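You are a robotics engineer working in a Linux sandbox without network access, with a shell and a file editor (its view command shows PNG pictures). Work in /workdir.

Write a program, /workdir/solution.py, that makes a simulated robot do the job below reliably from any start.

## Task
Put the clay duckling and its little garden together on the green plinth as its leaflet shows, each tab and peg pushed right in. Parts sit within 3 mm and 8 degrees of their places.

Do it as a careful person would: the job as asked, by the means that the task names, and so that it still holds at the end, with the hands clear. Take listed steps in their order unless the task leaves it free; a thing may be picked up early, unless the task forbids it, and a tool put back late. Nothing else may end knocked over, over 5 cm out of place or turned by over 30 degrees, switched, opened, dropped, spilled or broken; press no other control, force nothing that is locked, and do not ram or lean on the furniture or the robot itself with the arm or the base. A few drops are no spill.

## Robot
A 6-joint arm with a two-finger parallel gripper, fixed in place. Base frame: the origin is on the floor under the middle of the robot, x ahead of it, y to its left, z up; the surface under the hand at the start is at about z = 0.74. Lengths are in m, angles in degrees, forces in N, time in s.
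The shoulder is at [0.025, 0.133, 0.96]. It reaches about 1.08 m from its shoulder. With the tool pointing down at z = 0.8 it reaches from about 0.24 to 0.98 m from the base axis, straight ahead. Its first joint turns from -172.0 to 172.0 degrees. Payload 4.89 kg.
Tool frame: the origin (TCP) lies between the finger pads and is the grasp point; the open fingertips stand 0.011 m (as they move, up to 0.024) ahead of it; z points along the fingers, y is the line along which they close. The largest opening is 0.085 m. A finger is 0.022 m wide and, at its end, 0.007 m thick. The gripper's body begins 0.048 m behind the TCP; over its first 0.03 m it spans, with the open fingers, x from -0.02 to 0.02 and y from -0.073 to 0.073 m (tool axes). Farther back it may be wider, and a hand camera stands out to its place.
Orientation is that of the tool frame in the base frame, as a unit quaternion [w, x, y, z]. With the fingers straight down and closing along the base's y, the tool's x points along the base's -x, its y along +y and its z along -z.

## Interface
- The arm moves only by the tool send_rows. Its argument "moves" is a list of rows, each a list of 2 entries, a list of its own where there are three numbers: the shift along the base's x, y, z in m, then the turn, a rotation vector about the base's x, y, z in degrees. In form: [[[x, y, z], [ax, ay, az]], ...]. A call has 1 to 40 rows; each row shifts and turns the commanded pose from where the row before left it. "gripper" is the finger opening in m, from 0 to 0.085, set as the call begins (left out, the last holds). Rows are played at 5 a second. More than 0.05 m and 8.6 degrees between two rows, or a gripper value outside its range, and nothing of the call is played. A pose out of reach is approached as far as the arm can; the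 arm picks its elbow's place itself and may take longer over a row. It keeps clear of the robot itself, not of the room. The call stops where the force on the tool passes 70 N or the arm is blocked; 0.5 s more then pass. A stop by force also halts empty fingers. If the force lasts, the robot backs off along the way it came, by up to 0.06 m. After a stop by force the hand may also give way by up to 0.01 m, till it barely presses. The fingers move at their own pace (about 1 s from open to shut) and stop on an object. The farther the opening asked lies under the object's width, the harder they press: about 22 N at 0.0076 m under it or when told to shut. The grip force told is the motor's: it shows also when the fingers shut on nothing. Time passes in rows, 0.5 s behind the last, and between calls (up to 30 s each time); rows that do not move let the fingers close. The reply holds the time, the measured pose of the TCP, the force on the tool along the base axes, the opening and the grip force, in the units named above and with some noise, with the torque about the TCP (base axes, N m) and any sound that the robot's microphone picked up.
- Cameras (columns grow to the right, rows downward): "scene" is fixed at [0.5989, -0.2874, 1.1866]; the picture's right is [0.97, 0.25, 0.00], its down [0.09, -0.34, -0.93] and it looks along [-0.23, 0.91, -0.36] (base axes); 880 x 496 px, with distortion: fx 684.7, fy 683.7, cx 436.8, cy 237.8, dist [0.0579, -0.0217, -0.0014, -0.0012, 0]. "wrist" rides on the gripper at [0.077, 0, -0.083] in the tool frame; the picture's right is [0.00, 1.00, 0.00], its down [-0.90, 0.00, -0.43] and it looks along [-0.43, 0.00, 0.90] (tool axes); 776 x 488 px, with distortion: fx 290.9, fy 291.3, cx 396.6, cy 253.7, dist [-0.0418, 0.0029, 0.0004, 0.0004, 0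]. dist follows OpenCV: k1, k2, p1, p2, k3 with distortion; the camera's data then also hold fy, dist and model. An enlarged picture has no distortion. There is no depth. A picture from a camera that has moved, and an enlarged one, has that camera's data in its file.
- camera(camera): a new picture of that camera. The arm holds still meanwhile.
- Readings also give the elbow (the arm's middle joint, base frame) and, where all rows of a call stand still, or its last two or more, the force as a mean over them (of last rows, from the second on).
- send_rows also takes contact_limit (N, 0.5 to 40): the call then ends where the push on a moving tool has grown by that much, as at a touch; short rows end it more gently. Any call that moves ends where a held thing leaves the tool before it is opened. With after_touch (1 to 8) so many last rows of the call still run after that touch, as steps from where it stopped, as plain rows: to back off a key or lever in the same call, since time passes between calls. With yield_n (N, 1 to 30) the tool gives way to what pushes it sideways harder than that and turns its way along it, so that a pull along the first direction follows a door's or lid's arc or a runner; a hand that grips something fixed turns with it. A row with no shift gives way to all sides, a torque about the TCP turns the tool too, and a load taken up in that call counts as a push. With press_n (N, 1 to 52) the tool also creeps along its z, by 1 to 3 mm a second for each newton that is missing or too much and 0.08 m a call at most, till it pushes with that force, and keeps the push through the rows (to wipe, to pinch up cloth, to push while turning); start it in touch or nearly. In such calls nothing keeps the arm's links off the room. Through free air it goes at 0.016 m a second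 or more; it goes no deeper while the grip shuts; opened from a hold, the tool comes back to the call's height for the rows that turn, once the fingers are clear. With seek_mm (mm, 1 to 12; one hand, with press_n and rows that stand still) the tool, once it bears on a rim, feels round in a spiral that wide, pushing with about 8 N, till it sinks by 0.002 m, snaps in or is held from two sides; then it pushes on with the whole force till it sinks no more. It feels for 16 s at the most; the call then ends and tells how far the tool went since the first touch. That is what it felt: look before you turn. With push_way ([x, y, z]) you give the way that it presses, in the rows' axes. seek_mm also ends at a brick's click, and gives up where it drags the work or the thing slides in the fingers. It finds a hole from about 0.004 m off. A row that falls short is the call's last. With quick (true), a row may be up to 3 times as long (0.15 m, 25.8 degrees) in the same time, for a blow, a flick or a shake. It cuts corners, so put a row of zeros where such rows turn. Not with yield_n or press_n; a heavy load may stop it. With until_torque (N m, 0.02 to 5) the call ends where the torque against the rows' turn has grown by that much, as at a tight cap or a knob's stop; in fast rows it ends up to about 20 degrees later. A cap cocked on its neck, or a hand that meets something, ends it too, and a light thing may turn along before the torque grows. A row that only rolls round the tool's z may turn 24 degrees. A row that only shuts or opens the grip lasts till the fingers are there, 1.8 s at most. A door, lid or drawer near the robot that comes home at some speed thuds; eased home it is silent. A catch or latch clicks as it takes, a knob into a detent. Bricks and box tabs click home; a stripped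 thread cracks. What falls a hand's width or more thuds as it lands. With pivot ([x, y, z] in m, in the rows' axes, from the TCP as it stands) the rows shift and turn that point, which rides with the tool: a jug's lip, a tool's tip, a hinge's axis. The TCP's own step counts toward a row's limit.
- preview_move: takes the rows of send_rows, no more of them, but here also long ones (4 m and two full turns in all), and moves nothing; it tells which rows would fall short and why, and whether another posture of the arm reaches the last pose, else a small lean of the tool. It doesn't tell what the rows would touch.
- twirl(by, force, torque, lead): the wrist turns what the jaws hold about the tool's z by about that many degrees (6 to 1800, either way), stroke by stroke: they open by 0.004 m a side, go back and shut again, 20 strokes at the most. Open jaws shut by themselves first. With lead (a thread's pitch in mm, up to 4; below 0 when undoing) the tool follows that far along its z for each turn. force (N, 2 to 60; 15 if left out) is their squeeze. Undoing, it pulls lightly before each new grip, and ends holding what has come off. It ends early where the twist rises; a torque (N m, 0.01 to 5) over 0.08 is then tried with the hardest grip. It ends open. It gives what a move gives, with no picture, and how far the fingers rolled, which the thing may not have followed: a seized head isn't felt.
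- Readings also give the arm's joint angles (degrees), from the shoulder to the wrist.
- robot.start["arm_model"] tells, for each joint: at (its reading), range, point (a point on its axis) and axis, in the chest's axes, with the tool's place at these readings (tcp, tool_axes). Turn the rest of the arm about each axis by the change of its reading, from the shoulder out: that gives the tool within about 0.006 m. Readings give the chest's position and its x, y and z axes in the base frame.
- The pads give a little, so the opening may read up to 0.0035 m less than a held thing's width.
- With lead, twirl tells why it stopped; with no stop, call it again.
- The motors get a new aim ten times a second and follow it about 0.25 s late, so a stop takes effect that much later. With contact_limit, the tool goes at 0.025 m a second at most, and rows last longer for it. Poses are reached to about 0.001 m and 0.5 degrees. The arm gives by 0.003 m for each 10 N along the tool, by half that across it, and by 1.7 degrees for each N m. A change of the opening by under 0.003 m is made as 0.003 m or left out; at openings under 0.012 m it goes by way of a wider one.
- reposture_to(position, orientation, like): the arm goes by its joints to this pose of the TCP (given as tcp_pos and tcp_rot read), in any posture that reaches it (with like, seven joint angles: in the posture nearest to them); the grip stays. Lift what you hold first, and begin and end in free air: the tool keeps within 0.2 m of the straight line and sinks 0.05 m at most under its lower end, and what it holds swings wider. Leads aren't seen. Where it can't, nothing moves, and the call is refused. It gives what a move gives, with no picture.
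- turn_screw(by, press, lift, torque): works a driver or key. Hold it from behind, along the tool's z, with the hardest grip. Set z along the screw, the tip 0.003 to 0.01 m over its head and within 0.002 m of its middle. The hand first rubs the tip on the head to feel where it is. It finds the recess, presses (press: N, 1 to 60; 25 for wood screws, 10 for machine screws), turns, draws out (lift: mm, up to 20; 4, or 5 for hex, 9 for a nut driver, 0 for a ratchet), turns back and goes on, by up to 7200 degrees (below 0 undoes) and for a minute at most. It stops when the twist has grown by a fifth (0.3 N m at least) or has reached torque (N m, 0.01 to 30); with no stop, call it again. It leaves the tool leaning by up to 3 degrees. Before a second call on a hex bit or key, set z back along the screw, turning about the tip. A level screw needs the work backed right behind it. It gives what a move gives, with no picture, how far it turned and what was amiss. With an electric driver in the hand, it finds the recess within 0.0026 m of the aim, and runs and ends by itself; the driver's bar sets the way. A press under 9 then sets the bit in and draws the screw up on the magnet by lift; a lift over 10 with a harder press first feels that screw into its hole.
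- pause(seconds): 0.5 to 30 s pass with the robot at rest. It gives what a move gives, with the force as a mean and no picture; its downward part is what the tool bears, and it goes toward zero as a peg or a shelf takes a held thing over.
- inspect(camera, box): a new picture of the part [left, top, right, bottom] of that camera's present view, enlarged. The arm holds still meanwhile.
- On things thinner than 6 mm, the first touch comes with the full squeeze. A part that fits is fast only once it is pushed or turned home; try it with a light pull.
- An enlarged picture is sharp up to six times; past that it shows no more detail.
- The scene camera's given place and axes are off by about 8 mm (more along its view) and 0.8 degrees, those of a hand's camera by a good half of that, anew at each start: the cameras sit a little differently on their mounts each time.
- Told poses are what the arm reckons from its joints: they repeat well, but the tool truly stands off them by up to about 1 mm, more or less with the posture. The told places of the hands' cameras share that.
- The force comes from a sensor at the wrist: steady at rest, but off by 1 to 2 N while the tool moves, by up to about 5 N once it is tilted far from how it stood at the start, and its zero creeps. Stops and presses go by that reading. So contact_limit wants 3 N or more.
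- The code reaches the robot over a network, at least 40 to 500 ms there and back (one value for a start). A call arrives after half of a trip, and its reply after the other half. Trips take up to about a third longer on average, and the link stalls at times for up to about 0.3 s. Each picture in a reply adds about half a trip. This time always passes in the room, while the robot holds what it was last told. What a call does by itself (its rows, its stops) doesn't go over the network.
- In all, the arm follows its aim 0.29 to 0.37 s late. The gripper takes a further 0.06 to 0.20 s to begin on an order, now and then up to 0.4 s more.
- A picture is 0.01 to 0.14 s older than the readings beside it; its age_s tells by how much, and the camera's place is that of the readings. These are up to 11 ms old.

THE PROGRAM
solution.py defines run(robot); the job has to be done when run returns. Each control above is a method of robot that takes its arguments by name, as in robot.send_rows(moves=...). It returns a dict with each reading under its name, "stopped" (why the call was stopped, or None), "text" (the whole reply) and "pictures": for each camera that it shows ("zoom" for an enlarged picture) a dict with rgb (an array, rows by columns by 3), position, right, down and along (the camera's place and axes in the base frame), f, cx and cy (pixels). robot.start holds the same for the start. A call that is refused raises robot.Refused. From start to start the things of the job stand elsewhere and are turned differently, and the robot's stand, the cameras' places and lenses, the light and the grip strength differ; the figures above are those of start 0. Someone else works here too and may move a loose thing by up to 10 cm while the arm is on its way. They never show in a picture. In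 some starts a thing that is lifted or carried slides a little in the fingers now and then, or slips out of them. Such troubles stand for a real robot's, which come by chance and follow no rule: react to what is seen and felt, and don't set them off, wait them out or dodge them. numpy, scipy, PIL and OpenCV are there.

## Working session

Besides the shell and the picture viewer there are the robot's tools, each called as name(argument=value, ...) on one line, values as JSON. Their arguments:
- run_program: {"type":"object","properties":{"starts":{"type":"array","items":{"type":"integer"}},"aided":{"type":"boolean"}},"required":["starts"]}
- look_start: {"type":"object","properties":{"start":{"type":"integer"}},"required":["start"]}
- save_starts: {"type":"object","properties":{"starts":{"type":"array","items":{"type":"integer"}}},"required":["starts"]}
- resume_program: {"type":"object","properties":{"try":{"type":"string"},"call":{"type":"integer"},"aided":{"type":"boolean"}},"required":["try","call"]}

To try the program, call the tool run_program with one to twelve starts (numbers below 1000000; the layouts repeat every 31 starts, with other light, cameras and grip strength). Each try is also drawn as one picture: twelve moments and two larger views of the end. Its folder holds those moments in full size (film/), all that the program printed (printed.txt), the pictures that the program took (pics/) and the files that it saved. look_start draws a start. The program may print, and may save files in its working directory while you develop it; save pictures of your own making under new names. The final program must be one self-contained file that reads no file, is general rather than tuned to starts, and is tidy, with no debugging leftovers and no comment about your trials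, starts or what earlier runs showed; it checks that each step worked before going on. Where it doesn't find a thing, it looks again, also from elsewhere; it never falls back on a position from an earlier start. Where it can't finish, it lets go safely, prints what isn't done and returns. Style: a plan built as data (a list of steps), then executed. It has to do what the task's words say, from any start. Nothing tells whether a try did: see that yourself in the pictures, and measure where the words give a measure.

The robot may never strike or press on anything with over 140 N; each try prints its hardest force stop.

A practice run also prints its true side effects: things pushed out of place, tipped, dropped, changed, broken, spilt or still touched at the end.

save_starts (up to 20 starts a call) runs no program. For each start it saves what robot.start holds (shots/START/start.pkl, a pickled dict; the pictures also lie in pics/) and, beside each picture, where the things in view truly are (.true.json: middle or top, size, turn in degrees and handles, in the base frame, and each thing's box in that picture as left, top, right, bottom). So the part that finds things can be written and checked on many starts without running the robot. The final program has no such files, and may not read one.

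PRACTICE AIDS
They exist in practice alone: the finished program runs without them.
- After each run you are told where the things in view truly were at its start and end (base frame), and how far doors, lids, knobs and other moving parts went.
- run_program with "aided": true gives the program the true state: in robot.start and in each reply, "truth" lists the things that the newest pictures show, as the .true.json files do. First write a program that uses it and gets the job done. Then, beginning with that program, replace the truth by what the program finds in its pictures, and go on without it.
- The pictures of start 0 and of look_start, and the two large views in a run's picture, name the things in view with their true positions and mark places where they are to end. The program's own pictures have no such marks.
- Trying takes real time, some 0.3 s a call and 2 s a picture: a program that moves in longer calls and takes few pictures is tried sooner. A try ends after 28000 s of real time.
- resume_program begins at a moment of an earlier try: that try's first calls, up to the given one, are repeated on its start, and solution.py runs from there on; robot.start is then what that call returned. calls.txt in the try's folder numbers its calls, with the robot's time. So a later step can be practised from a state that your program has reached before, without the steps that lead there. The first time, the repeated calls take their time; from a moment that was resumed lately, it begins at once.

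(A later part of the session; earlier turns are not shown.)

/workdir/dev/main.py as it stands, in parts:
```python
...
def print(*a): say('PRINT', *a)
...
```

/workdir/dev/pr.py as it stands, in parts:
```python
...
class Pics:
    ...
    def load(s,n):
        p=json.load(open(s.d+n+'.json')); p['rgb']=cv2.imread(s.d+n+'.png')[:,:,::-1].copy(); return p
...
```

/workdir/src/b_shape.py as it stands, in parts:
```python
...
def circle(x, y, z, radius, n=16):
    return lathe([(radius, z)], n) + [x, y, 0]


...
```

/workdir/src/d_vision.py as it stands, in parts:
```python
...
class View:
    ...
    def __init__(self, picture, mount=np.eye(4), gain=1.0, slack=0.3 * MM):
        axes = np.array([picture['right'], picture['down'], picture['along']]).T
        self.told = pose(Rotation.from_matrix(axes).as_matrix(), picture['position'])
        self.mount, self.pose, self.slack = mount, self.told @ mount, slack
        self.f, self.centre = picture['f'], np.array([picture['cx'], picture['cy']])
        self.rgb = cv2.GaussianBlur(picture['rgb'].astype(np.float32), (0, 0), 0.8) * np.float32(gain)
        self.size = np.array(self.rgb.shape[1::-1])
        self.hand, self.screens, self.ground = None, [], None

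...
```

run_program(starts=[3106,28,29,30,3105,3111,3112,3115,3116,3117,3118,3119])

```text
start 3106: the program ran to its end; ended at 1896 s after 1052 calls; force stops 0; side effects: none; picture: runs/037_start3106/film.png
truly, at the start (base frame, m): green plinth middle [0.471, 0.585, 0.802], turned -68.0 degrees; duckling foot middle [0.175, 0.773, 0.751], turned 3.0 degrees; duckling foot middle [0.283, 0.548, 0.748], turned -100.0 degrees; clay toadstool middle [0.315, 0.503, 0.762], turned -138.0 degrees; clay tulip middle [0.241, 0.482, 0.747], turned -113.0 degrees; egg ornament middle [0.357, 0.53, 0.76], turned 82.0 degrees; duckling body middle [0.392, 0.478, 0.763], turned 145.0 degrees; duckling wing middle [0.143, 0.498, 0.746], turned -96.0 degrees; duckling wing middle [0.347, 0.941, 0.746], turned 32.0 degrees; duckling tail middle [0.095, 0.612, 0.746], turned 18.0 degrees; bow collar middle [0.52, 0.365, 0.745], turned 63.0 degrees; duckling head middle [0.607, 0.457, 0.758], turned -142.0 degrees; duckling beak middle [0.531, 0.462, 0.745], turned -28.0 degrees; duckling hat middle [0.31, 0.434, 0.751], turned 135.0 degrees; hat bobble middle [0.239, 0.823, 0.752], turned -24.0 degrees; slotted drying block middle [0.263, 0.673, 0.75], turned -45.0 degrees
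truly, at the end (base frame, m): green plinth middle [0.471, 0.586, 0.802], turned -67.0 degrees; duckling foot middle [0.438, 0.591, 0.762], turned -83.0 degrees; duckling foot middle [0.452, 0.559, 0.762], turned -52.0 degrees; clay toadstool middle [0.422, 0.625, 0.773], turned -154.0 degrees; clay tulip middle [0.532, 0.549, 0.778], turned -137.0 degrees; egg ornament middle [0.465, 0.523, 0.77], turned -25.0 degrees; duckling body middle [0.48, 0.589, 0.785], turned -68.0 degrees; duckling wing middle [0.493, 0.559, 0.801], turned 22.0 degrees; duckling wing middle [0.467, 0.62, 0.802], turned -157.0 degrees; duckling tail middle [0.506, 0.6, 0.802], turned 112.0 degrees; bow collar middle [0.478, 0.588, 0.813], turned -68.0 degrees; duckling head middle [0.481, 0.589, 0.836], turned -68.0 degrees; duckling beak middle [0.457, 0.58, 0.836], turned -68.0 degrees; duckling hat middle [0.48, 0.59, 0.865], turned -65.0 degrees; hat bobble middle [0.48, 0.59, 0.881], turned -3.0 degrees; carousel bunny middle [0.623, 0.237, 0.786], turned -45.0 degrees
left foot: the foot is not where it was
The duckling and its garden are built.

start 28: the program ran to its end; ended at 1328 s after 722 calls; force stops 0; side effects: none; picture: runs/037_start28/film.png
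truly, at the start (base frame, m): green plinth middle [0.45, 0.493, 0.802], turned -45.0 degrees; duckling foot middle [0.201, 0.379, 0.748], turned 25.0 degrees; duckling foot middle [0.374, 0.436, 0.748], turned 129.0 degrees; clay toadstool middle [0.244, 0.772, 0.762], turned -119.0 degrees; clay tulip middle [0.317, 0.459, 0.747], turned 148.0 degrees; egg ornament middle [0.105, 0.537, 0.76], turned 68.0 degrees; duckling body middle [0.467, 0.301, 0.763], turned 45.0 degrees; duckling wing middle [0.417, 0.8, 0.746], turned -57.0 degrees; duckling wing middle [0.477, 0.589, 0.746], turned 88.0 degrees; duckling tail middle [0.161, 0.589, 0.746], turned -72.0 degrees; bow collar middle [0.555, 0.389, 0.745], turned -46.0 degrees; duckling head middle [0.656, 0.415, 0.758], turned 135.0 degrees; duckling beak middle [0.422, 0.354, 0.745], turned -63.0 degrees; duckling hat middle [0.273, 0.377, 0.751], turned -128.0 degrees; hat bobble middle [0.578, 0.509, 0.752], turned -36.0 degrees; carousel bunny middle [0.623, 0.166, 0.786], turned -45.0 degrees
truly, at the end (base frame, m): green plinth middle [0.45, 0.493, 0.802], turned -45.0 degrees; duckling foot middle [0.418, 0.485, 0.762], turned -61.0 degrees; duckling foot middle [0.443, 0.46, 0.762], turned -30.0 degrees; clay toadstool middle [0.39, 0.511, 0.773], turned -175.0 degrees; clay tulip middle [0.521, 0.482, 0.778], turned -145.0 degrees; egg ornament middle [0.469, 0.432, 0.77], turned 12.0 degrees; duckling body middle [0.458, 0.5, 0.785], turned -47.0 degrees; duckling wing middle [0.436, 0.523, 0.801], turned -137.0 degrees; duckling wing middle [0.479, 0.476, 0.801], turned 41.0 degrees; duckling tail middle [0.478, 0.519, 0.802], turned 133.0 degrees; bow collar middle [0.456, 0.499, 0.813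], turned -45.0 degrees; duckling head middle [0.458, 0.5, 0.836], turned -45.0 degrees; duckling beak middle [0.44, 0.483, 0.836], turned -45.0 degrees; duckling hat middle [0.457, 0.5, 0.865], turned 134.0 degrees; hat bobble middle [0.457, 0.5, 0.881], turned -98.0 degrees; carousel bunny middle [0.623, 0.166, 0.786], turned -45.0 degrees
The duckling and its garden are built.

start 29: the program ran to its end; ended at 1522 s after 787 calls; force stops 0; side effects: none; picture: runs/037_start29/film.png
truly, at the start (base frame, m): green plinth middle [0.894, 0.085, 0.802], turned -93.0 degrees; duckling foot middle [0.899, 0.317, 0.748], turned -133.0 degrees; duckling foot middle [0.834, -0.062, 0.748], turned -138.0 degrees; clay toadstool middle [0.77, 0.102, 0.762], turned 125.0 degrees; clay tulip middle [0.689, 0.336, 0.747], turned -34.0 degrees; egg ornament middle [0.866, 0.423, 0.76], turned 102.0 degrees; duckling body middle [0.947, -0.105, 0.763], turned 101.0 degrees; duckling wing middle [0.795, 0.425, 0.746], turned 35.0 degrees; duckling wing middle [0.796, 0.17, 0.746], turned -30.0 degrees; duckling tail middle [0.943, -0.02, 0.746], turned -88.0 degrees; bow collar middle [0.705, 0.044, 0.745], turned 110.0 degrees; duckling head middle [0.812, -0.145, 0.758], turned -94.0 degrees; duckling beak middle [1.015, 0.419, 0.745], turned -86.0 degrees; duckling hat middle [0.714, -0.062, 0.751], turned 160.0 degrees; hat bobble middle [1.009, 0.356, 0.752], turned 135.0 degrees; slotted drying block middle [0.817, 0.284, 0.75], turned -87.0 degrees
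truly, at the end (base frame, m): green plinth middle [0.895, 0.085, 0.802], turned -92.0 degrees; duckling foot middle [0.865, 0.069, 0.762], turned -76.0 degrees; duckling foot middle [0.867, 0.104, 0.762], turned -109.0 degrees; clay toadstool middle [0.867, 0.142, 0.773], turned 29.0 degrees; clay tulip middle [0.934, 0.026, 0.778], turned 77.0 degrees; egg ornament middle [0.862, 0.03, 0.77], turned 172.0 degrees; duckling body middle [0.904, 0.084, 0.785], turned -92.0 degrees; duckling wing middle [0.906, 0.116, 0.801], turned 178.0 degrees; duckling wing middle [0.903, 0.052, 0.801], turned -2.0 degrees; duckling tail middle [0.932, 0.083, 0.802], turned 88.0 degrees; bow collar middle [0.902, 0.084, 0.813], turned -92.0 degrees; duckling head middle [0.905, 0.085, 0.836], turned -92.0 degrees; duckling beak middle [0.88, 0.086, 0.836], turned -92.0 degrees; duckling hat middle [0.905, 0.084, 0.865], turned 87.0 degrees; hat bobble middle [0.905, 0.084, 0.881], turned -148.0 degrees; slotted drying block middle [0.817, 0.284, 0.75], turned -87.0 degrees
The duckling and its garden are built.

start 30: the program ran to its end; ended at 1530 s after 849 calls; force stops 0; side effects: none; picture: runs/037_start30/film.png
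truly, at the start (base frame, m): green plinth middle [0.379, 0.505, 0.802], turned -56.0 degrees; duckling foot middle [0.383, 0.841, 0.748], turned -163.0 degrees; duckling foot middle [0.425, 0.343, 0.748], turned 19.0 degrees; clay toadstool middle [0.103, 0.52, 0.762], turned -95.0 degrees; clay tulip middle [0.134, 0.724, 0.747], turned -121.0 degrees; egg ornament middle [0.462, 0.632, 0.76], turned 141.0 degrees; duckling body middle [0.3, 0.356, 0.763], turned -152.0 degrees; duckling wing middle [0.154, 0.569, 0.746], turned -33.0 degrees; duckling wing middle [0.179, 0.789, 0.746], turned -139.0 degrees; duckling tail middle [0.229, 0.748, 0.747], turned 104.0 degrees; bow collar middle [0.475, 0.413, 0.745], turned 65.0 degrees; duckling head middle [0.554, 0.37, 0.758], turned 177.0 degrees; duckling beak middle [0.57, 0.496, 0.745], turned 1.0 degrees; duckling hat middle [0.418, 0.251, 0.751], turned -11.0 degrees; hat bobble middle [0.318, 0.826, 0.752], turned -125.0 degrees; slotted drying block middle [0.228, 0.638, 0.75], turned -45.0 degrees
truly, at the end (base frame, m): green plinth middle [0.379, 0.505, 0.802], turned -56.0 degrees; duckling foot middle [0.365, 0.474, 0.762], turned -40.0 degrees; duckling foot middle [0.345, 0.504, 0.762], turned -72.0 degrees; clay toadstool middle [0.323, 0.534, 0.773], turned 13.0 degrees; clay tulip middle [0.446, 0.481, 0.778], turned -108.0 degrees; egg ornament middle [0.386, 0.442, 0.77], turned 142.0 degrees; duckling body middle [0.387, 0.511, 0.785], turned -56.0 degrees; duckling wing middle [0.405, 0.484, 0.801], turned 34.0 degrees; duckling wing middle [0.369, 0.538, 0.801], turned -147.0 degrees; duckling tail middle [0.41, 0.526, 0.802], turned 124.0 degrees; bow collar middle [0.385, 0.509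, 0.813], turned -56.0 degrees; duckling head middle [0.387, 0.511, 0.836], turned -56.0 degrees; duckling beak middle [0.366, 0.497, 0.836], turned -56.0 degrees; duckling hat middle [0.387, 0.511, 0.865], turned -55.0 degrees; hat bobble middle [0.387, 0.511, 0.881], turned -91.0 degrees; slotted drying block middle [0.228, 0.638, 0.75], turned -45.0 degrees
right wing: the fingers missed the wing
The duckling and its garden are built.

start 3105: the program ran to its end; ended at 1673 s after 900 calls; force stops 0; side effects: none; picture: runs/037_start3105/film.png
truly, at the start (base frame, m): green plinth middle [0.524, 0.571, 0.802], turned -46.0 degrees; duckling foot middle [0.328, 0.504, 0.748], turned -137.0 degrees; duckling foot middle [0.403, 0.567, 0.748], turned 150.0 degrees; clay toadstool middle [0.285, 0.548, 0.762], turned -13.0 degrees; clay tulip middle [0.551, 0.688, 0.747], turned -162.0 degrees; egg ornament middle [0.136, 0.671, 0.76], turned 19.0 degrees; duckling body middle [0.38, 0.438, 0.763], turned 52.0 degrees; duckling wing middle [0.123, 0.697, 0.747], turned 118.0 degrees; duckling wing middle [0.403, 0.916, 0.747], turned 37.0 degrees; duckling tail middle [0.563, 0.366, 0.746], turned 37.0 degrees; bow collar middle [0.489, 0.461, 0.745], turned -108.0 degrees; duckling head middle [0.701, 0.546, 0.758], turned -78.0 degrees; duckling beak middle [0.215, 0.678, 0.745], turned 39.0 degrees; duckling hat middle [0.728, 0.401, 0.751], turned -102.0 degrees; hat bobble middle [0.66, 0.472, 0.752], turned -164.0 degrees
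truly, at the end (base frame, m): green plinth middle [0.524, 0.571, 0.802], turned -46.0 degrees; duckling foot middle [0.492, 0.564, 0.762], turned -61.0 degrees; duckling foot middle [0.517, 0.539, 0.762], turned -31.0 degrees; clay toadstool middle [0.463, 0.59, 0.773], turned -117.0 degrees; clay tulip middle [0.595, 0.559, 0.778], turned -19.0 degrees; egg ornament middle [0.542, 0.51, 0.77], turned -17.0 degrees; duckling body middle [0.532, 0.578, 0.785], turned -46.0 degrees; duckling wing middle [0.509, 0.601, 0.801], turned -135.0 degrees; duckling wing middle [0.554, 0.555, 0.801], turned 44.0 degrees; duckling tail middle [0.551, 0.597, 0.802], turned 134.0 degrees; bow collar middle [0.53, 0.577, 0.813], turned -46.0 degrees; duckling head middle [0.532, 0.579, 0.836], turned -46.0 degrees; duckling beak middle [0.514, 0.561, 0.836], turned -46.0 degrees; duckling hat middle [0.531, 0.578, 0.865], turned -46.0 degrees; hat bobble middle [0.531, 0.578, 0.881], turned -7.0 degrees; slotted drying block middle [0.32, 0.684, 0.75], turned -37.0 degrees
tulip: the tulip cannot be set in as it is held
left wing: the fingers missed the wing
beak: the fingers met something beside the beak
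beak: the arm was stopped (stopped in row 34: the held thing left the tool)
hat: the hat is not where it was
hat: no hat is to be seen
The duckling and its garden are built.

start 3111: the program ran to its end; ended at 1380 s after 750 calls; force stops 0; side effects: none; picture: runs/037_start3111/film.png
truly, at the start (base frame, m): green plinth middle [0.475, 0.546, 0.802], turned 46.0 degrees; duckling foot middle [0.29, 0.575, 0.748], turned 107.0 degrees; duckling foot middle [0.418, 0.92, 0.748], turned 135.0 degrees; clay toadstool middle [0.231, 0.823, 0.762], turned 161.0 degrees; clay tulip middle [0.481, 0.694, 0.747], turned 129.0 degrees; egg ornament middle [0.359, 0.491, 0.76], turned -11.0 degrees; duckling body middle [0.662, 0.413, 0.763], turned 28.0 degrees; duckling wing middle [0.196, 0.625, 0.747], turned -159.0 degrees; duckling wing middle [0.561, 0.716, 0.746], turned -43.0 degrees; duckling tail middle [0.166, 0.747, 0.747], turned 146.0 degrees; bow collar middle [0.675, 0.531, 0.745], turned -65.0 degrees; duckling head middle [0.628, 0.583, 0.758], turned 135.0 degrees; duckling beak middle [0.578, 0.637, 0.745], turned -15.0 degrees; duckling hat middle [0.458, 0.344, 0.751], turned -17.0 degrees; hat bobble middle [0.297, 0.893, 0.752], turned 116.0 degrees; carousel bunny middle [0.658, 0.273, 0.786], turned -45.0 degrees
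truly, at the end (base frame, m): green plinth middle [0.475, 0.546, 0.802], turned 46.0 degrees; duckling foot middle [0.483, 0.513, 0.762], turned 30.0 degrees; duckling foot middle [0.508, 0.539, 0.762], turned 62.0 degrees; clay toadstool middle [0.458, 0.485, 0.773], turned 141.0 degrees; clay tulip middle [0.485, 0.617, 0.778], turned -159.0 degrees; egg ornament middle [0.536, 0.565, 0.77], turned -90.0 degrees; duckling body middle [0.468, 0.553, 0.785], turned 46.0 degrees; duckling wing middle [0.445, 0.53, 0.801], turned -46.0 degrees; duckling wing middle [0.49, 0.577, 0.801], turned 136.0 degrees; duckling tail middle [0.448, 0.572, 0.802], turned -134.0 degrees; bow collar middle [0.47, 0.551, 0.813], turned 46.0 degrees; duckling head middle [0.468, 0.553, 0.836], turned 46.0 degrees; duckling beak middle [0.486, 0.535, 0.836], turned 47.0 degrees; duckling hat middle [0.468, 0.553, 0.865], turned 45.0 degrees; hat bobble middle [0.468, 0.553, 0.881], turned -177.0 degrees; slotted drying block middle [0.298, 0.709, 0.75], turned -45.0 degrees
The duckling and its garden are built.

start 3112: the program ran to its end; ended at 1919 s after 912 calls; force stops 0; side effects: none; picture: runs/037_start3112/film.png
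truly, at the start (base frame, m): green plinth middle [0.472, 0.559, 0.802], turned 117.0 degrees; duckling foot middle [0.29, 0.908, 0.748], turned 156.0 degrees; duckling foot middle [0.283, 0.5, 0.748], turned 108.0 degrees; clay toadstool middle [0.559, 0.758, 0.762], turned 88.0 degrees; clay tulip middle [0.143, 0.732, 0.747], turned -109.0 degrees; egg ornament middle [0.513, 0.706, 0.76], turned 39.0 degrees; duckling body middle [0.728, 0.461, 0.763], turned -120.0 degrees; duckling wing middle [0.331, 0.867, 0.747], turned 63.0 degrees; duckling wing middle [0.565, 0.654, 0.746], turned -61.0 degrees; duckling tail middle [0.238, 0.842, 0.746], turned 9.0 degrees; bow collar middle [0.602, 0.398, 0.745], turned 119.0 degrees; duckling head middle [0.63, 0.695, 0.758], turned -34.0 degrees; duckling beak middle [0.651, 0.601, 0.745], turned -84.0 degrees; duckling hat middle [0.457, 0.369, 0.751], turned 58.0 degrees; hat bobble middle [0.397, 0.933, 0.752], turned -110.0 degrees
truly, at the end (base frame, m): green plinth middle [0.472, 0.559, 0.802], turned 117.0 degrees; duckling foot middle [0.489, 0.588, 0.762], turned 134.0 degrees; duckling foot middle [0.505, 0.557, 0.762], turned 101.0 degrees; clay toadstool middle [0.524, 0.524, 0.773], turned -114.0 degrees; clay tulip middle [0.408, 0.592, 0.778], turned -167.0 degrees; egg ornament middle [0.473, 0.623, 0.77], turned 13.0 degrees; duckling body middle [0.463, 0.555, 0.785], turned 117.0 degrees; duckling wing middle [0.478, 0.526, 0.801], turned -153.0 degrees; duckling wing middle [0.449, 0.584, 0.801], turned -153.0 degrees; duckling tail middle [0.439, 0.543, 0.802], turned -63.0 degrees; bow collar middle [0.466, 0.556, 0.813], turned 117.0 degrees; duckling head middle [0.463, 0.555, 0.836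], turned 117.0 degrees; duckling beak middle [0.485, 0.567, 0.836], turned 117.0 degrees; duckling hat middle [0.463, 0.555, 0.865], turned -62.0 degrees; hat bobble middle [0.463, 0.555, 0.881], turned -167.0 degrees; carousel bunny middle [0.693, 0.308, 0.786], turned -45.0 degrees
right wing: the fingers missed the wing
right wing: the arm was stopped (stopped in row 5: the held thing left the tool)
left wing: the fingers missed the wing
left wing: the fingers missed the wing
left wing: the fingers missed the wing
The duckling and its garden are built.

start 3115: the program ran to its end; ended at 1236 s after 727 calls; force stops 0; side effects: none; picture: runs/037_start3115/film.png
truly, at the start (base frame, m): green plinth middle [0.585, 0.604, 0.802], turned -42.0 degrees; duckling foot middle [0.243, 0.686, 0.748], turned -9.0 degrees; duckling foot middle [0.446, 0.529, 0.748], turned -63.0 degrees; clay toadstool middle [0.453, 0.942, 0.762], turned 10.0 degrees; clay tulip middle [0.338, 0.506, 0.747], turned -178.0 degrees; egg ornament middle [0.471, 0.883, 0.76], turned 87.0 degrees; duckling body middle [0.694, 0.402, 0.763], turned 1.0 degrees; duckling wing middle [0.493, 0.495, 0.747], turned -72.0 degrees; duckling wing middle [0.518, 0.527, 0.746], turned -32.0 degrees; duckling tail middle [0.682, 0.673, 0.747], turned -65.0 degrees; bow collar middle [0.785, 0.448, 0.745], turned 67.0 degrees; duckling head middle [0.484, 0.404, 0.758], turned -129.0 degrees; duckling beak middle [0.71, 0.522, 0.745], turned -159.0 degrees; duckling hat middle [0.564, 0.475, 0.751], turned 132.0 degrees; hat bobble middle [0.755, 0.571, 0.752], turned 117.0 degrees; carousel bunny middle [0.729, 0.272, 0.786], turned -45.0 degrees
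truly, at the end (base frame, m): green plinth middle [0.585, 0.604, 0.802], turned -42.0 degrees; duckling foot middle [0.579, 0.571, 0.762], turned -27.0 degrees; duckling foot middle [0.553, 0.594, 0.762], turned -57.0 degrees; clay toadstool middle [0.524, 0.62, 0.773], turned -81.0 degrees; clay tulip middle [0.657, 0.595, 0.778], turned 141.0 degrees; egg ornament middle [0.606, 0.544, 0.77], turned 8.0 degrees; duckling body middle [0.592, 0.611, 0.785], turned -42.0 degrees; duckling wing middle [0.569, 0.633, 0.801], turned -134.0 degrees; duckling wing middle [0.616, 0.589, 0.801], turned 48.0 degrees; duckling tail middle [0.611, 0.631, 0.802], turned 138.0 degrees; bow collar middle [0.59, 0.609, 0.813], turned -42.0 degrees; duckling head middle [0.592, 0.611, 0.836], turned -41.0 degrees; duckling beak middle [0.576, 0.592, 0.836], turned -41.0 degrees; duckling hat middle [0.592, 0.611, 0.865], turned 138.0 degrees; hat bobble middle [0.592, 0.611, 0.881], turned 20.0 degrees; carousel bunny middle [0.729, 0.272, 0.786], turned -45.0 degrees
right foot: the arm was stopped (stopped in row 4: the held thing left the tool)
tail: the tail cannot be set in as it is held
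The duckling and its garden are built.

start 3116: the program ran to its end; ended at 1421 s after 768 calls; force stops 0; side effects: none; picture: runs/037_start3116/film.png
truly, at the start (base frame, m): green plinth middle [0.489, 0.519, 0.802], turned -41.0 degrees; duckling foot middle [0.388, 0.418, 0.748], turned -74.0 degrees; duckling foot middle [0.276, 0.433, 0.748], turned -6.0 degrees; clay toadstool middle [0.107, 0.626, 0.762], turned 34.0 degrees; clay tulip middle [0.317, 0.735, 0.747], turned -159.0 degrees; egg ornament middle [0.363, 0.5, 0.76], turned -174.0 degrees; duckling body middle [0.405, 0.304, 0.763], turned -28.0 degrees; duckling wing middle [0.511, 0.641, 0.746], turned -14.0 degrees; duckling wing middle [0.451, 0.873, 0.746], turned -61.0 degrees; duckling tail middle [0.592, 0.459, 0.746], turned 20.0 degrees; bow collar middle [0.609, 0.355, 0.745], turned -144.0 degrees; duckling head middle [0.656, 0.416, 0.758], turned 116.0 degrees; duckling beak middle [0.411, 0.81, 0.745], turned 136.0 degrees; duckling hat middle [0.488, 0.187, 0.751], turned -118.0 degrees; hat bobble middle [0.473, 0.385, 0.752], turned 138.0 degrees
truly, at the end (base frame, m): green plinth middle [0.489, 0.519, 0.802], turned -41.0 degrees; duckling foot middle [0.484, 0.486, 0.762], turned -25.0 degrees; duckling foot middle [0.457, 0.509, 0.762], turned -56.0 degrees; clay toadstool middle [0.427, 0.533, 0.773], turned 40.0 degrees; clay tulip middle [0.56, 0.513, 0.778], turned 87.0 degrees; egg ornament middle [0.512, 0.46, 0.77], turned -114.0 degrees; duckling body middle [0.495, 0.526, 0.785], turned -42.0 degrees; duckling wing middle [0.519, 0.504, 0.801], turned 48.0 degrees; duckling wing middle [0.472, 0.548, 0.801], turned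 -132.0 degrees; duckling tail middle [0.514, 0.547, 0.802], turned 138.0 degrees; bow collar middle [0.494, 0.525, 0.813], turned -41.0 degrees; duckling head middle [0.496, 0.527, 0.836], turned -41.0 degrees; duckling beak middle [0.479, 0.508, 0.836], turned -42.0 degrees; duckling hat middle [0.496, 0.527, 0.865], turned -41.0 degrees; hat bobble middle [0.496, 0.527, 0.881], turned -176.0 degrees; carousel bunny middle [0.658, 0.202, 0.786], turned -45.0 degrees
right wing: the fingers missed the wing
The duckling and its garden are built.

start 3117: the program ran to its end; ended at 1679 s after 894 calls; force stops 0; side effects: none; picture: runs/037_start3117/film.png
truly, at the start (base frame, m): green plinth middle [0.418, 0.51, 0.802], turned -135.0 degrees; duckling foot middle [0.296, 0.773, 0.748], turned 120.0 degrees; duckling foot middle [0.266, 0.424, 0.748], turned 2.0 degrees; clay toadstool middle [0.167, 0.789, 0.762], turned -164.0 degrees; clay tulip middle [0.262, 0.886, 0.747], turned 49.0 degrees; egg ornament middle [0.218, 0.48, 0.76], turned 79.0 degrees; duckling body middle [0.477, 0.294, 0.763], turned -118.0 degrees; duckling wing middle [0.337, 0.871, 0.747], turned 31.0 degrees; duckling wing middle [0.46, 0.679, 0.746], turned 7.0 degrees; duckling tail middle [0.578, 0.438, 0.747], turned 58.0 degrees; bow collar middle [0.556, 0.371, 0.745], turned -85.0 degrees; duckling head middle [0.631, 0.395, 0.758], turned 149.0 degrees; duckling beak middle [0.379, 0.382, 0.745], turned -160.0 degrees; duckling hat middle [0.61, 0.488, 0.751], turned -126.0 degrees; hat bobble middle [0.36, 0.699, 0.752], turned 35.0 degrees; slotted drying block middle [0.262, 0.653, 0.75], turned -41.0 degrees
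truly, at the end (base frame, m): green plinth middle [0.418, 0.51, 0.802], turned -135.0 degrees; duckling foot middle [0.385, 0.517, 0.762], turned -121.0 degrees; clay toadstool middle [0.436, 0.571, 0.773], turned 112.0 degrees; clay tulip middle [0.407, 0.439, 0.778], turned -61.0 degrees; egg ornament middle [0.357, 0.491, 0.77], turned -95.0 degrees; duckling body middle [0.424, 0.503, 0.785], turned -134.0 degrees; duckling wing middle [0.447, 0.526, 0.801], turned 136.0 degrees; duckling wing middle [0.402, 0.48, 0.801], turned -44.0 degrees; duckling tail middle [0.444, 0.483, 0.802], turned 46.0 degrees; bow collar middle [0.423, 0.505, 0.813], turned -136.0 degrees; duckling head middle [0.425, 0.503, 0.836], turned -136.0 degrees; duckling beak middle [0.408, 0.521, 0.836], turned -135.0 degrees; duckling hat middle [0.425, 0.502, 0.865], turned -135.0 degrees; hat bobble middle [0.425, 0.503, 0.881], turned 135.0 degrees; slotted drying block middle [0.262, 0.653, 0.75], turned -41.0 degrees; carousel bunny middle [0.623, 0.237, 0.786], turned -45.0 degrees
tail: the tail does not go in
right wing: the fingers missed the wing
right wing: the arm was stopped (stopped in row 1: the held thing left the tool)
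right wing: the fingers missed the wing
right wing: the fingers missed the wing
right wing: the fingers missed the wing
The duckling and its garden are built.

start 3118: the program ran to its end; ended at 1493 s after 805 calls; force stops 0; side effects: none; picture: runs/037_start3118/film.png
truly, at the start (base frame, m): green plinth middle [0.45, 0.564, 0.802], turned -45.0 degrees; duckling foot middle [0.523, 0.484, 0.748], turned 123.0 degrees; clay toadstool middle [0.123, 0.57, 0.762], turned 47.0 degrees; clay tulip middle [0.345, 0.495, 0.747], turned 87.0 degrees; egg ornament middle [0.58, 0.588, 0.76], turned -17.0 degrees; duckling body middle [0.626, 0.535, 0.763], turned 162.0 degrees; duckling wing middle [0.175, 0.593, 0.746], turned 82.0 degrees; duckling wing middle [0.287, 0.441, 0.746], turned 132.0 degrees; duckling tail middle [0.273, 0.505, 0.746], turned 170.0 degrees; bow collar middle [0.514, 0.658, 0.745], turned -110.0 degrees; duckling head middle [0.557, 0.411, 0.758], turned 47.0 degrees; duckling beak middle [0.398, 0.417, 0.745], turned 33.0 degrees; duckling hat middle [0.617, 0.379, 0.751], turned -114.0 degrees; hat bobble middle [0.179, 0.764, 0.752], turned 20.0 degrees; carousel bunny middle [0.623, 0.237, 0.786], turned -45.0 degrees; carousel whale middle [0.681, 0.179, 0.786], turned -45.0 degrees
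truly, at the end (base frame, m): green plinth middle [0.45, 0.564, 0.802], turned -45.0 degrees; duckling foot middle [0.418, 0.556, 0.762], turned -61.0 degrees; duckling foot middle [0.443, 0.531, 0.762], turned -29.0 degrees; clay toadstool middle [0.39, 0.582, 0.773], turned 54.0 degrees; clay tulip middle [0.521, 0.553, 0.778], turned -98.0 degrees; egg ornament middle [0.469, 0.503, 0.77], turned 42.0 degrees; duckling body middle [0.458, 0.571, 0.785], turned -46.0 degrees; duckling wing middle [0.435, 0.594, 0.801], turned -137.0 degrees; duckling wing middle [0.48, 0.548, 0.801], turned 44.0 degrees; duckling tail middle [0.477, 0.59, 0.802], turned 134.0 degrees; bow collar middle [0.455, 0.569, 0.813], turned -45.0 degrees; duckling head middle [0.458, 0.571, 0.836], turned -45.0 degrees; duckling beak middle [0.44, 0.553, 0.836], turned -45.0 degrees; duckling hat middle [0.457, 0.571, 0.865], turned -42.0 degrees; hat bobble middle [0.458, 0.571, 0.881], turned 73.0 degrees; slotted drying block middle [0.263, 0.673, 0.75], turned -45.0 degrees
right foot: the fingers missed the foot
The duckling and its garden are built.

start 3119: the program ran to its end; ended at 1378 s after 789 calls; force stops 0; side effects: none; picture: runs/037_start3119/film.png
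truly, at the start (base frame, m): green plinth middle [0.053, -0.7, 0.802], turned -7.0 degrees; duckling foot middle [0.175, -0.607, 0.748], turned 70.0 degrees; duckling foot middle [0.413, -0.858, 0.748], turned 85.0 degrees; clay toadstool middle [0.22, -0.522, 0.762], turned 107.0 degrees; clay tulip middle [0.131, -0.526, 0.747], turned 70.0 degrees; egg ornament middle [0.166, -0.717, 0.76], turned 17.0 degrees; duckling body middle [0.043, -0.827, 0.763], turned 49.0 degrees; duckling wing middle [0.311, -0.559, 0.747], turned 154.0 degrees; duckling wing middle [0.436, -0.683, 0.746], turned -3.0 degrees; duckling tail middle [0.217, -0.86, 0.746], turned -155.0 degrees; bow collar middle [-0.101, -0.66, 0.745], turned -152.0 degrees; duckling head middle [-0.174, -0.779, 0.758], turned -41.0 degrees; duckling beak middle [0.422, -0.756, 0.745], turned 39.0 degrees; duckling hat middle [-0.173, -0.634, 0.751], turned -169.0 degrees; hat bobble middle [0.16, -0.837, 0.752], turned 126.0 degrees; slotted drying block middle [0.29, -0.662, 0.75], turned -180.0 degrees
truly, at the end (base frame, m): green plinth middle [0.053, -0.7, 0.802], turned -7.0 degrees; duckling foot middle [0.032, -0.727, 0.762], turned -23.0 degrees; duckling foot middle [0.067, -0.731, 0.762], turned 9.0 degrees; clay toadstool middle [-0.006, -0.723, 0.773], turned 128.0 degrees; clay tulip middle [0.116, -0.666, 0.778], turned -34.0 degrees; egg ornament middle [0.105, -0.737, 0.77], turned 73.0 degrees; duckling body middle [0.055, -0.691, 0.785], turned -7.0 degrees; duckling wing middle [0.087, -0.695, 0.801], turned 83.0 degrees; duckling wing middle [0.023, -0.686, 0.801], turned -98.0 degrees; duckling tail middle [0.058, -0.663, 0.802], turned 173.0 degrees; bow collar middle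 [0.054, -0.693, 0.813], turned -7.0 degrees; duckling head middle [0.055, -0.69, 0.836], turned -7.0 degrees; duckling beak middle [0.052, -0.715, 0.836], turned -7.0 degrees; duckling hat middle [0.054, -0.69, 0.865], turned -7.0 degrees; hat bobble middle [0.054, -0.69, 0.88], turned -57.0 degrees; slotted drying block middle [0.29, -0.662, 0.75], turned -180.0 degrees
left wing: the wing cannot be set in as it is held
left wing: the wing cannot be set in as it is held
The duckling and its garden are built.
```

```bash
cd /workdir; ls runs/037_start3117; ls runs/037_start3117/film; ls runs/037_start3117/pics | tail -12; tail -30 runs/037_start3117/printed.txt; cmp solution.py old/solution_037_final.py && echo same
```

```text
calls.txt
film
film.png
pics
printed.txt
solution.py
00_0s.png
01_57s.png
02_132s.png
03_193s.png
04_292s.png
05_406s.png
06_570s.png
07_782s.png
08_1084s.png
09_1266s.png
10_1481s.png
11_1679s.png
940_zoom.json
940_zoom.png
942_zoom.json
942_zoom.png
944_zoom.json
944_zoom.png
946_zoom.json
946_zoom.png
948_zoom.json
948_zoom.png
950_zoom.json
950_zoom.png
tail: the tail does not go in
right wing: the fingers missed the wing
right wing: the arm was stopped (stopped in row 1: the held thing left the tool)
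right wing: the fingers missed the wing
right wing: the fingers missed the wing
right wing: the fingers missed the wing
The duckling and its garden are built.
same
```

View /workdir/runs/037_start3117/film.png

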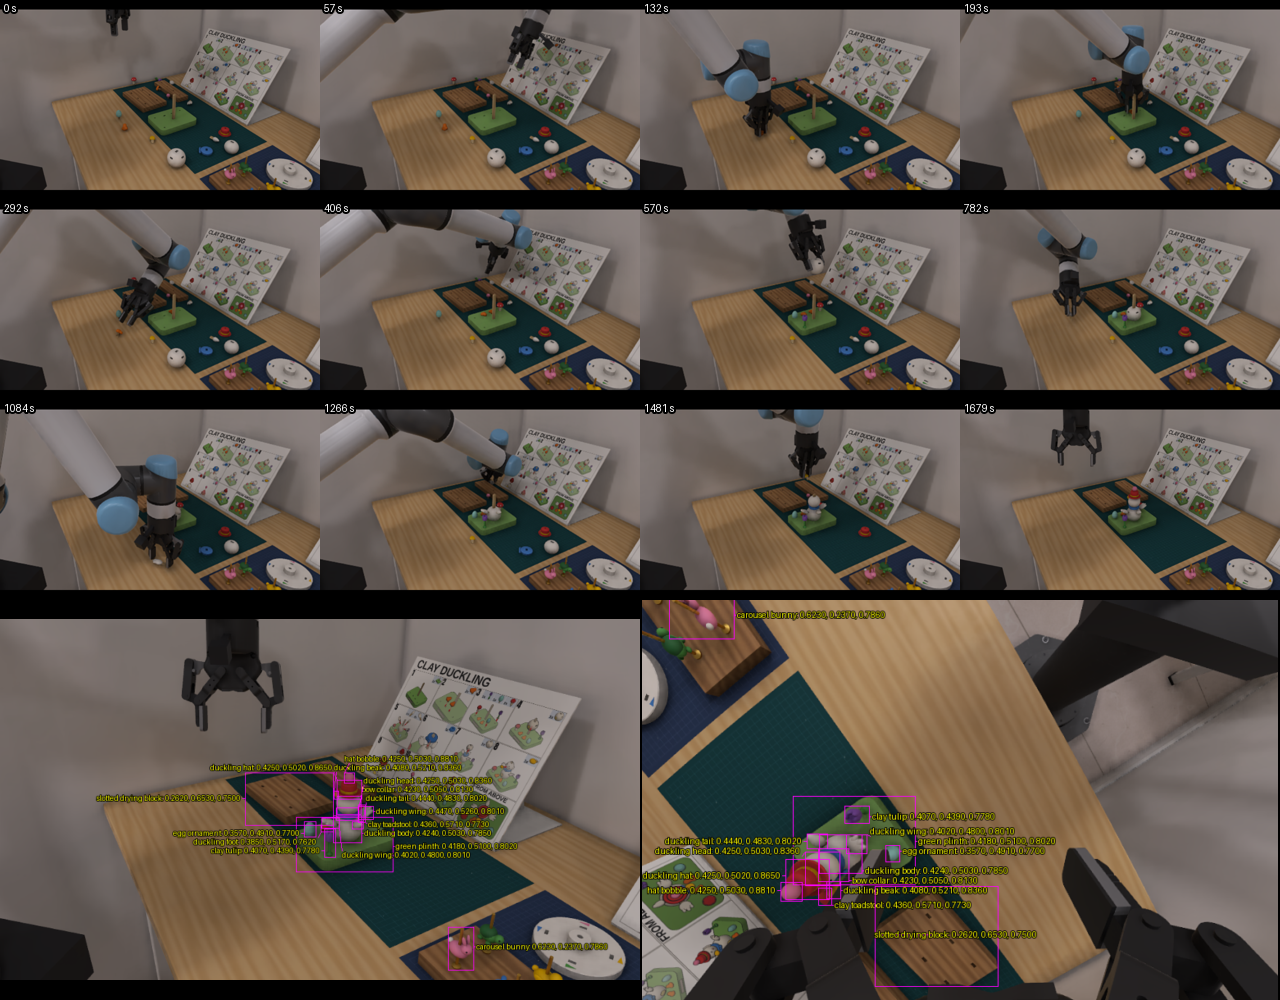

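```bash
cd /workdir; cat > /tmp/chk.py <<'E'
import json,glob,os,numpy as np,cv2
d='runs/037_start3117/pics'
fs=sorted(glob.glob(d+'/*.json'))
print(json.load(open(fs[-1])))
P=np.array([0.411,0.543,0.764]); Q=np.array([0.385,0.517,0.764])
tiles=[]
for f in fs[-40:]:
    j=json.load(open(f)); im=cv2.imread(f[:-5]+'.png')
    if im is None or 'position' not in j: continue
    def pr(p):
        v=p-np.array(j['position']); z=v@np.array(j['along'])
        ff=j.get('f',j.get('fx'))
        return j['cx']+ff*(v@np.array(j['right']))/z, j['cy']+ff*(v@np.array(j['down']))/z
    u,v=pr(P); h,w=im.shape[:2]
    if 0<u<w and 0<v<h:
        cv2.circle(im,(int(u),int(v)),40,(255,0,255),2)
        cv2.putText(im,os.path.basename(f)[:-5],(5,30),0,1,(0,255,255),2)
        tiles.append(cv2.resize(im,(480,int(480*h/w))))
print(len(tiles))
tiles=tiles[-9:]
H=max(t.shape[0] for t in tiles)
tiles=[cv2.copyMakeBorder(t,0,H-t.shape[0],0,0,0) for t in tiles]
while len(tiles)%3: tiles.append(np.zeros_like(tiles[0]))
cv2.imwrite('/tmp/chk3117.png',np.vstack([np.hstack(tiles[i:i+3]) for i in range(0,len(tiles),3)]))
E
python3 /tmp/chk.py
```

```text
{'position': [0.2775, 0.3416, 1.101], 'right': [-0.9776, -0.21, 0.0144], 'down': [-0.2033, 0.9599, 0.1933], 'along': [-0.0545, 0.186, -0.9811], 'f': 260.2, 'cx': 398.7, 'cy': 254.5, 'age_s': 0.095}
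29
```

View /tmp/chk3117.png

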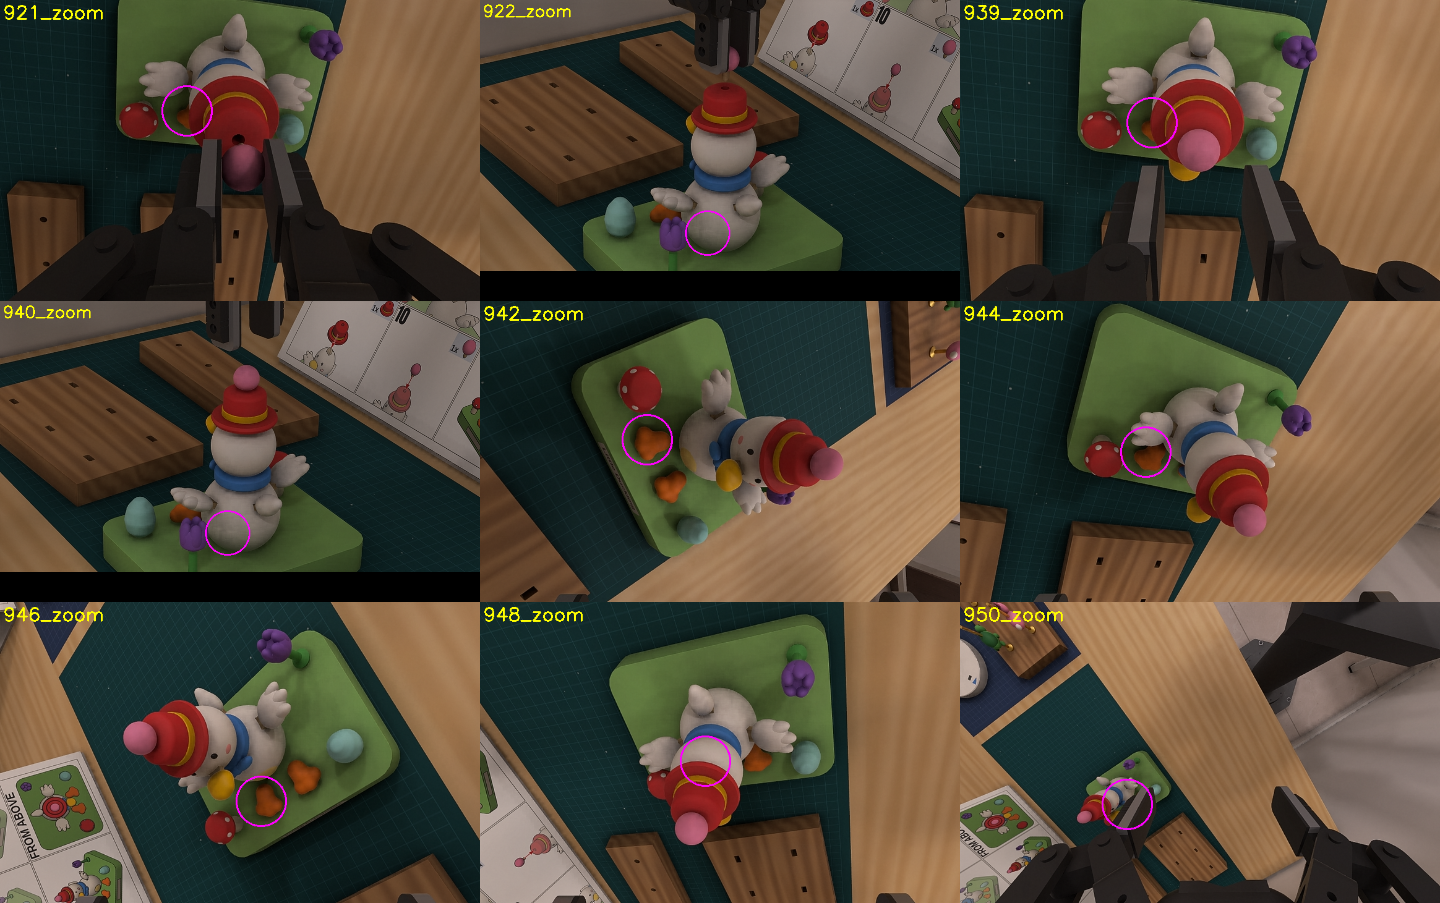

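```bash
cd /workdir; for d in runs/037_*; do echo "== $d"; cat $d/printed.txt; done; cat > /tmp/chk2.py <<'E'
import glob,os,numpy as np,cv2
rows=[]
for d in sorted(glob.glob('runs/037_start*')):
    fs=sorted(glob.glob(d+'/pics/*.png'),key=lambda f:int(os.path.basename(f).split('_')[0]))
    t=[]
    for f in fs[-5:-2]:
        im=cv2.resize(cv2.imread(f),(330,208)); cv2.putText(im,d.split('start')[1],(5,20),0,.6,(0,255,255),2); t.append(im)
    rows.append(np.hstack(t))
cv2.imwrite('/tmp/ends.png',np.hstack([np.vstack(rows[:6]),np.vstack(rows[6:])]))
E
python3 /tmp/chk2.py; grep -nE "open\(|pickle|truth|\.load|imread|imwrite" solution.py | head
```

```text
== runs/037_start28
The duckling and its garden are built.
== runs/037_start29
The duckling and its garden are built.
== runs/037_start30
right wing: the fingers missed the wing
The duckling and its garden are built.
== runs/037_start3105
tulip: the tulip cannot be set in as it is held
left wing: the fingers missed the wing
beak: the fingers met something beside the beak
beak: the arm was stopped (stopped in row 34: the held thing left the tool)
hat: the hat is not where it was
hat: no hat is to be seen
The duckling and its garden are built.
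== runs/037_start3106
left foot: the foot is not where it was
The duckling and its garden are built.
== runs/037_start3111
The duckling and its garden are built.
== runs/037_start3112
right wing: the fingers missed the wing
right wing: the arm was stopped (stopped in row 5: the held thing left the tool)
left wing: the fingers missed the wing
left wing: the fingers missed the wing
left wing: the fingers missed the wing
The duckling and its garden are built.
== runs/037_start3115
right foot: the arm was stopped (stopped in row 4: the held thing left the tool)
tail: the tail cannot be set in as it is held
The duckling and its garden are built.
== runs/037_start3116
right wing: the fingers missed the wing
The duckling and its garden are built.
== runs/037_start3117
tail: the tail does not go in
right wing: the fingers missed the wing
right wing: the arm was stopped (stopped in row 1: the held thing left the tool)
right wing: the fingers missed the wing
right wing: the fingers missed the wing
right wing: the fingers missed the wing
The duckling and its garden are built.
== runs/037_start3118
right foot: the fingers missed the foot
The duckling and its garden are built.
== runs/037_start3119
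left wing: the wing cannot be set in as it is held
left wing: the wing cannot be set in as it is held
The duckling and its garden are built.
```

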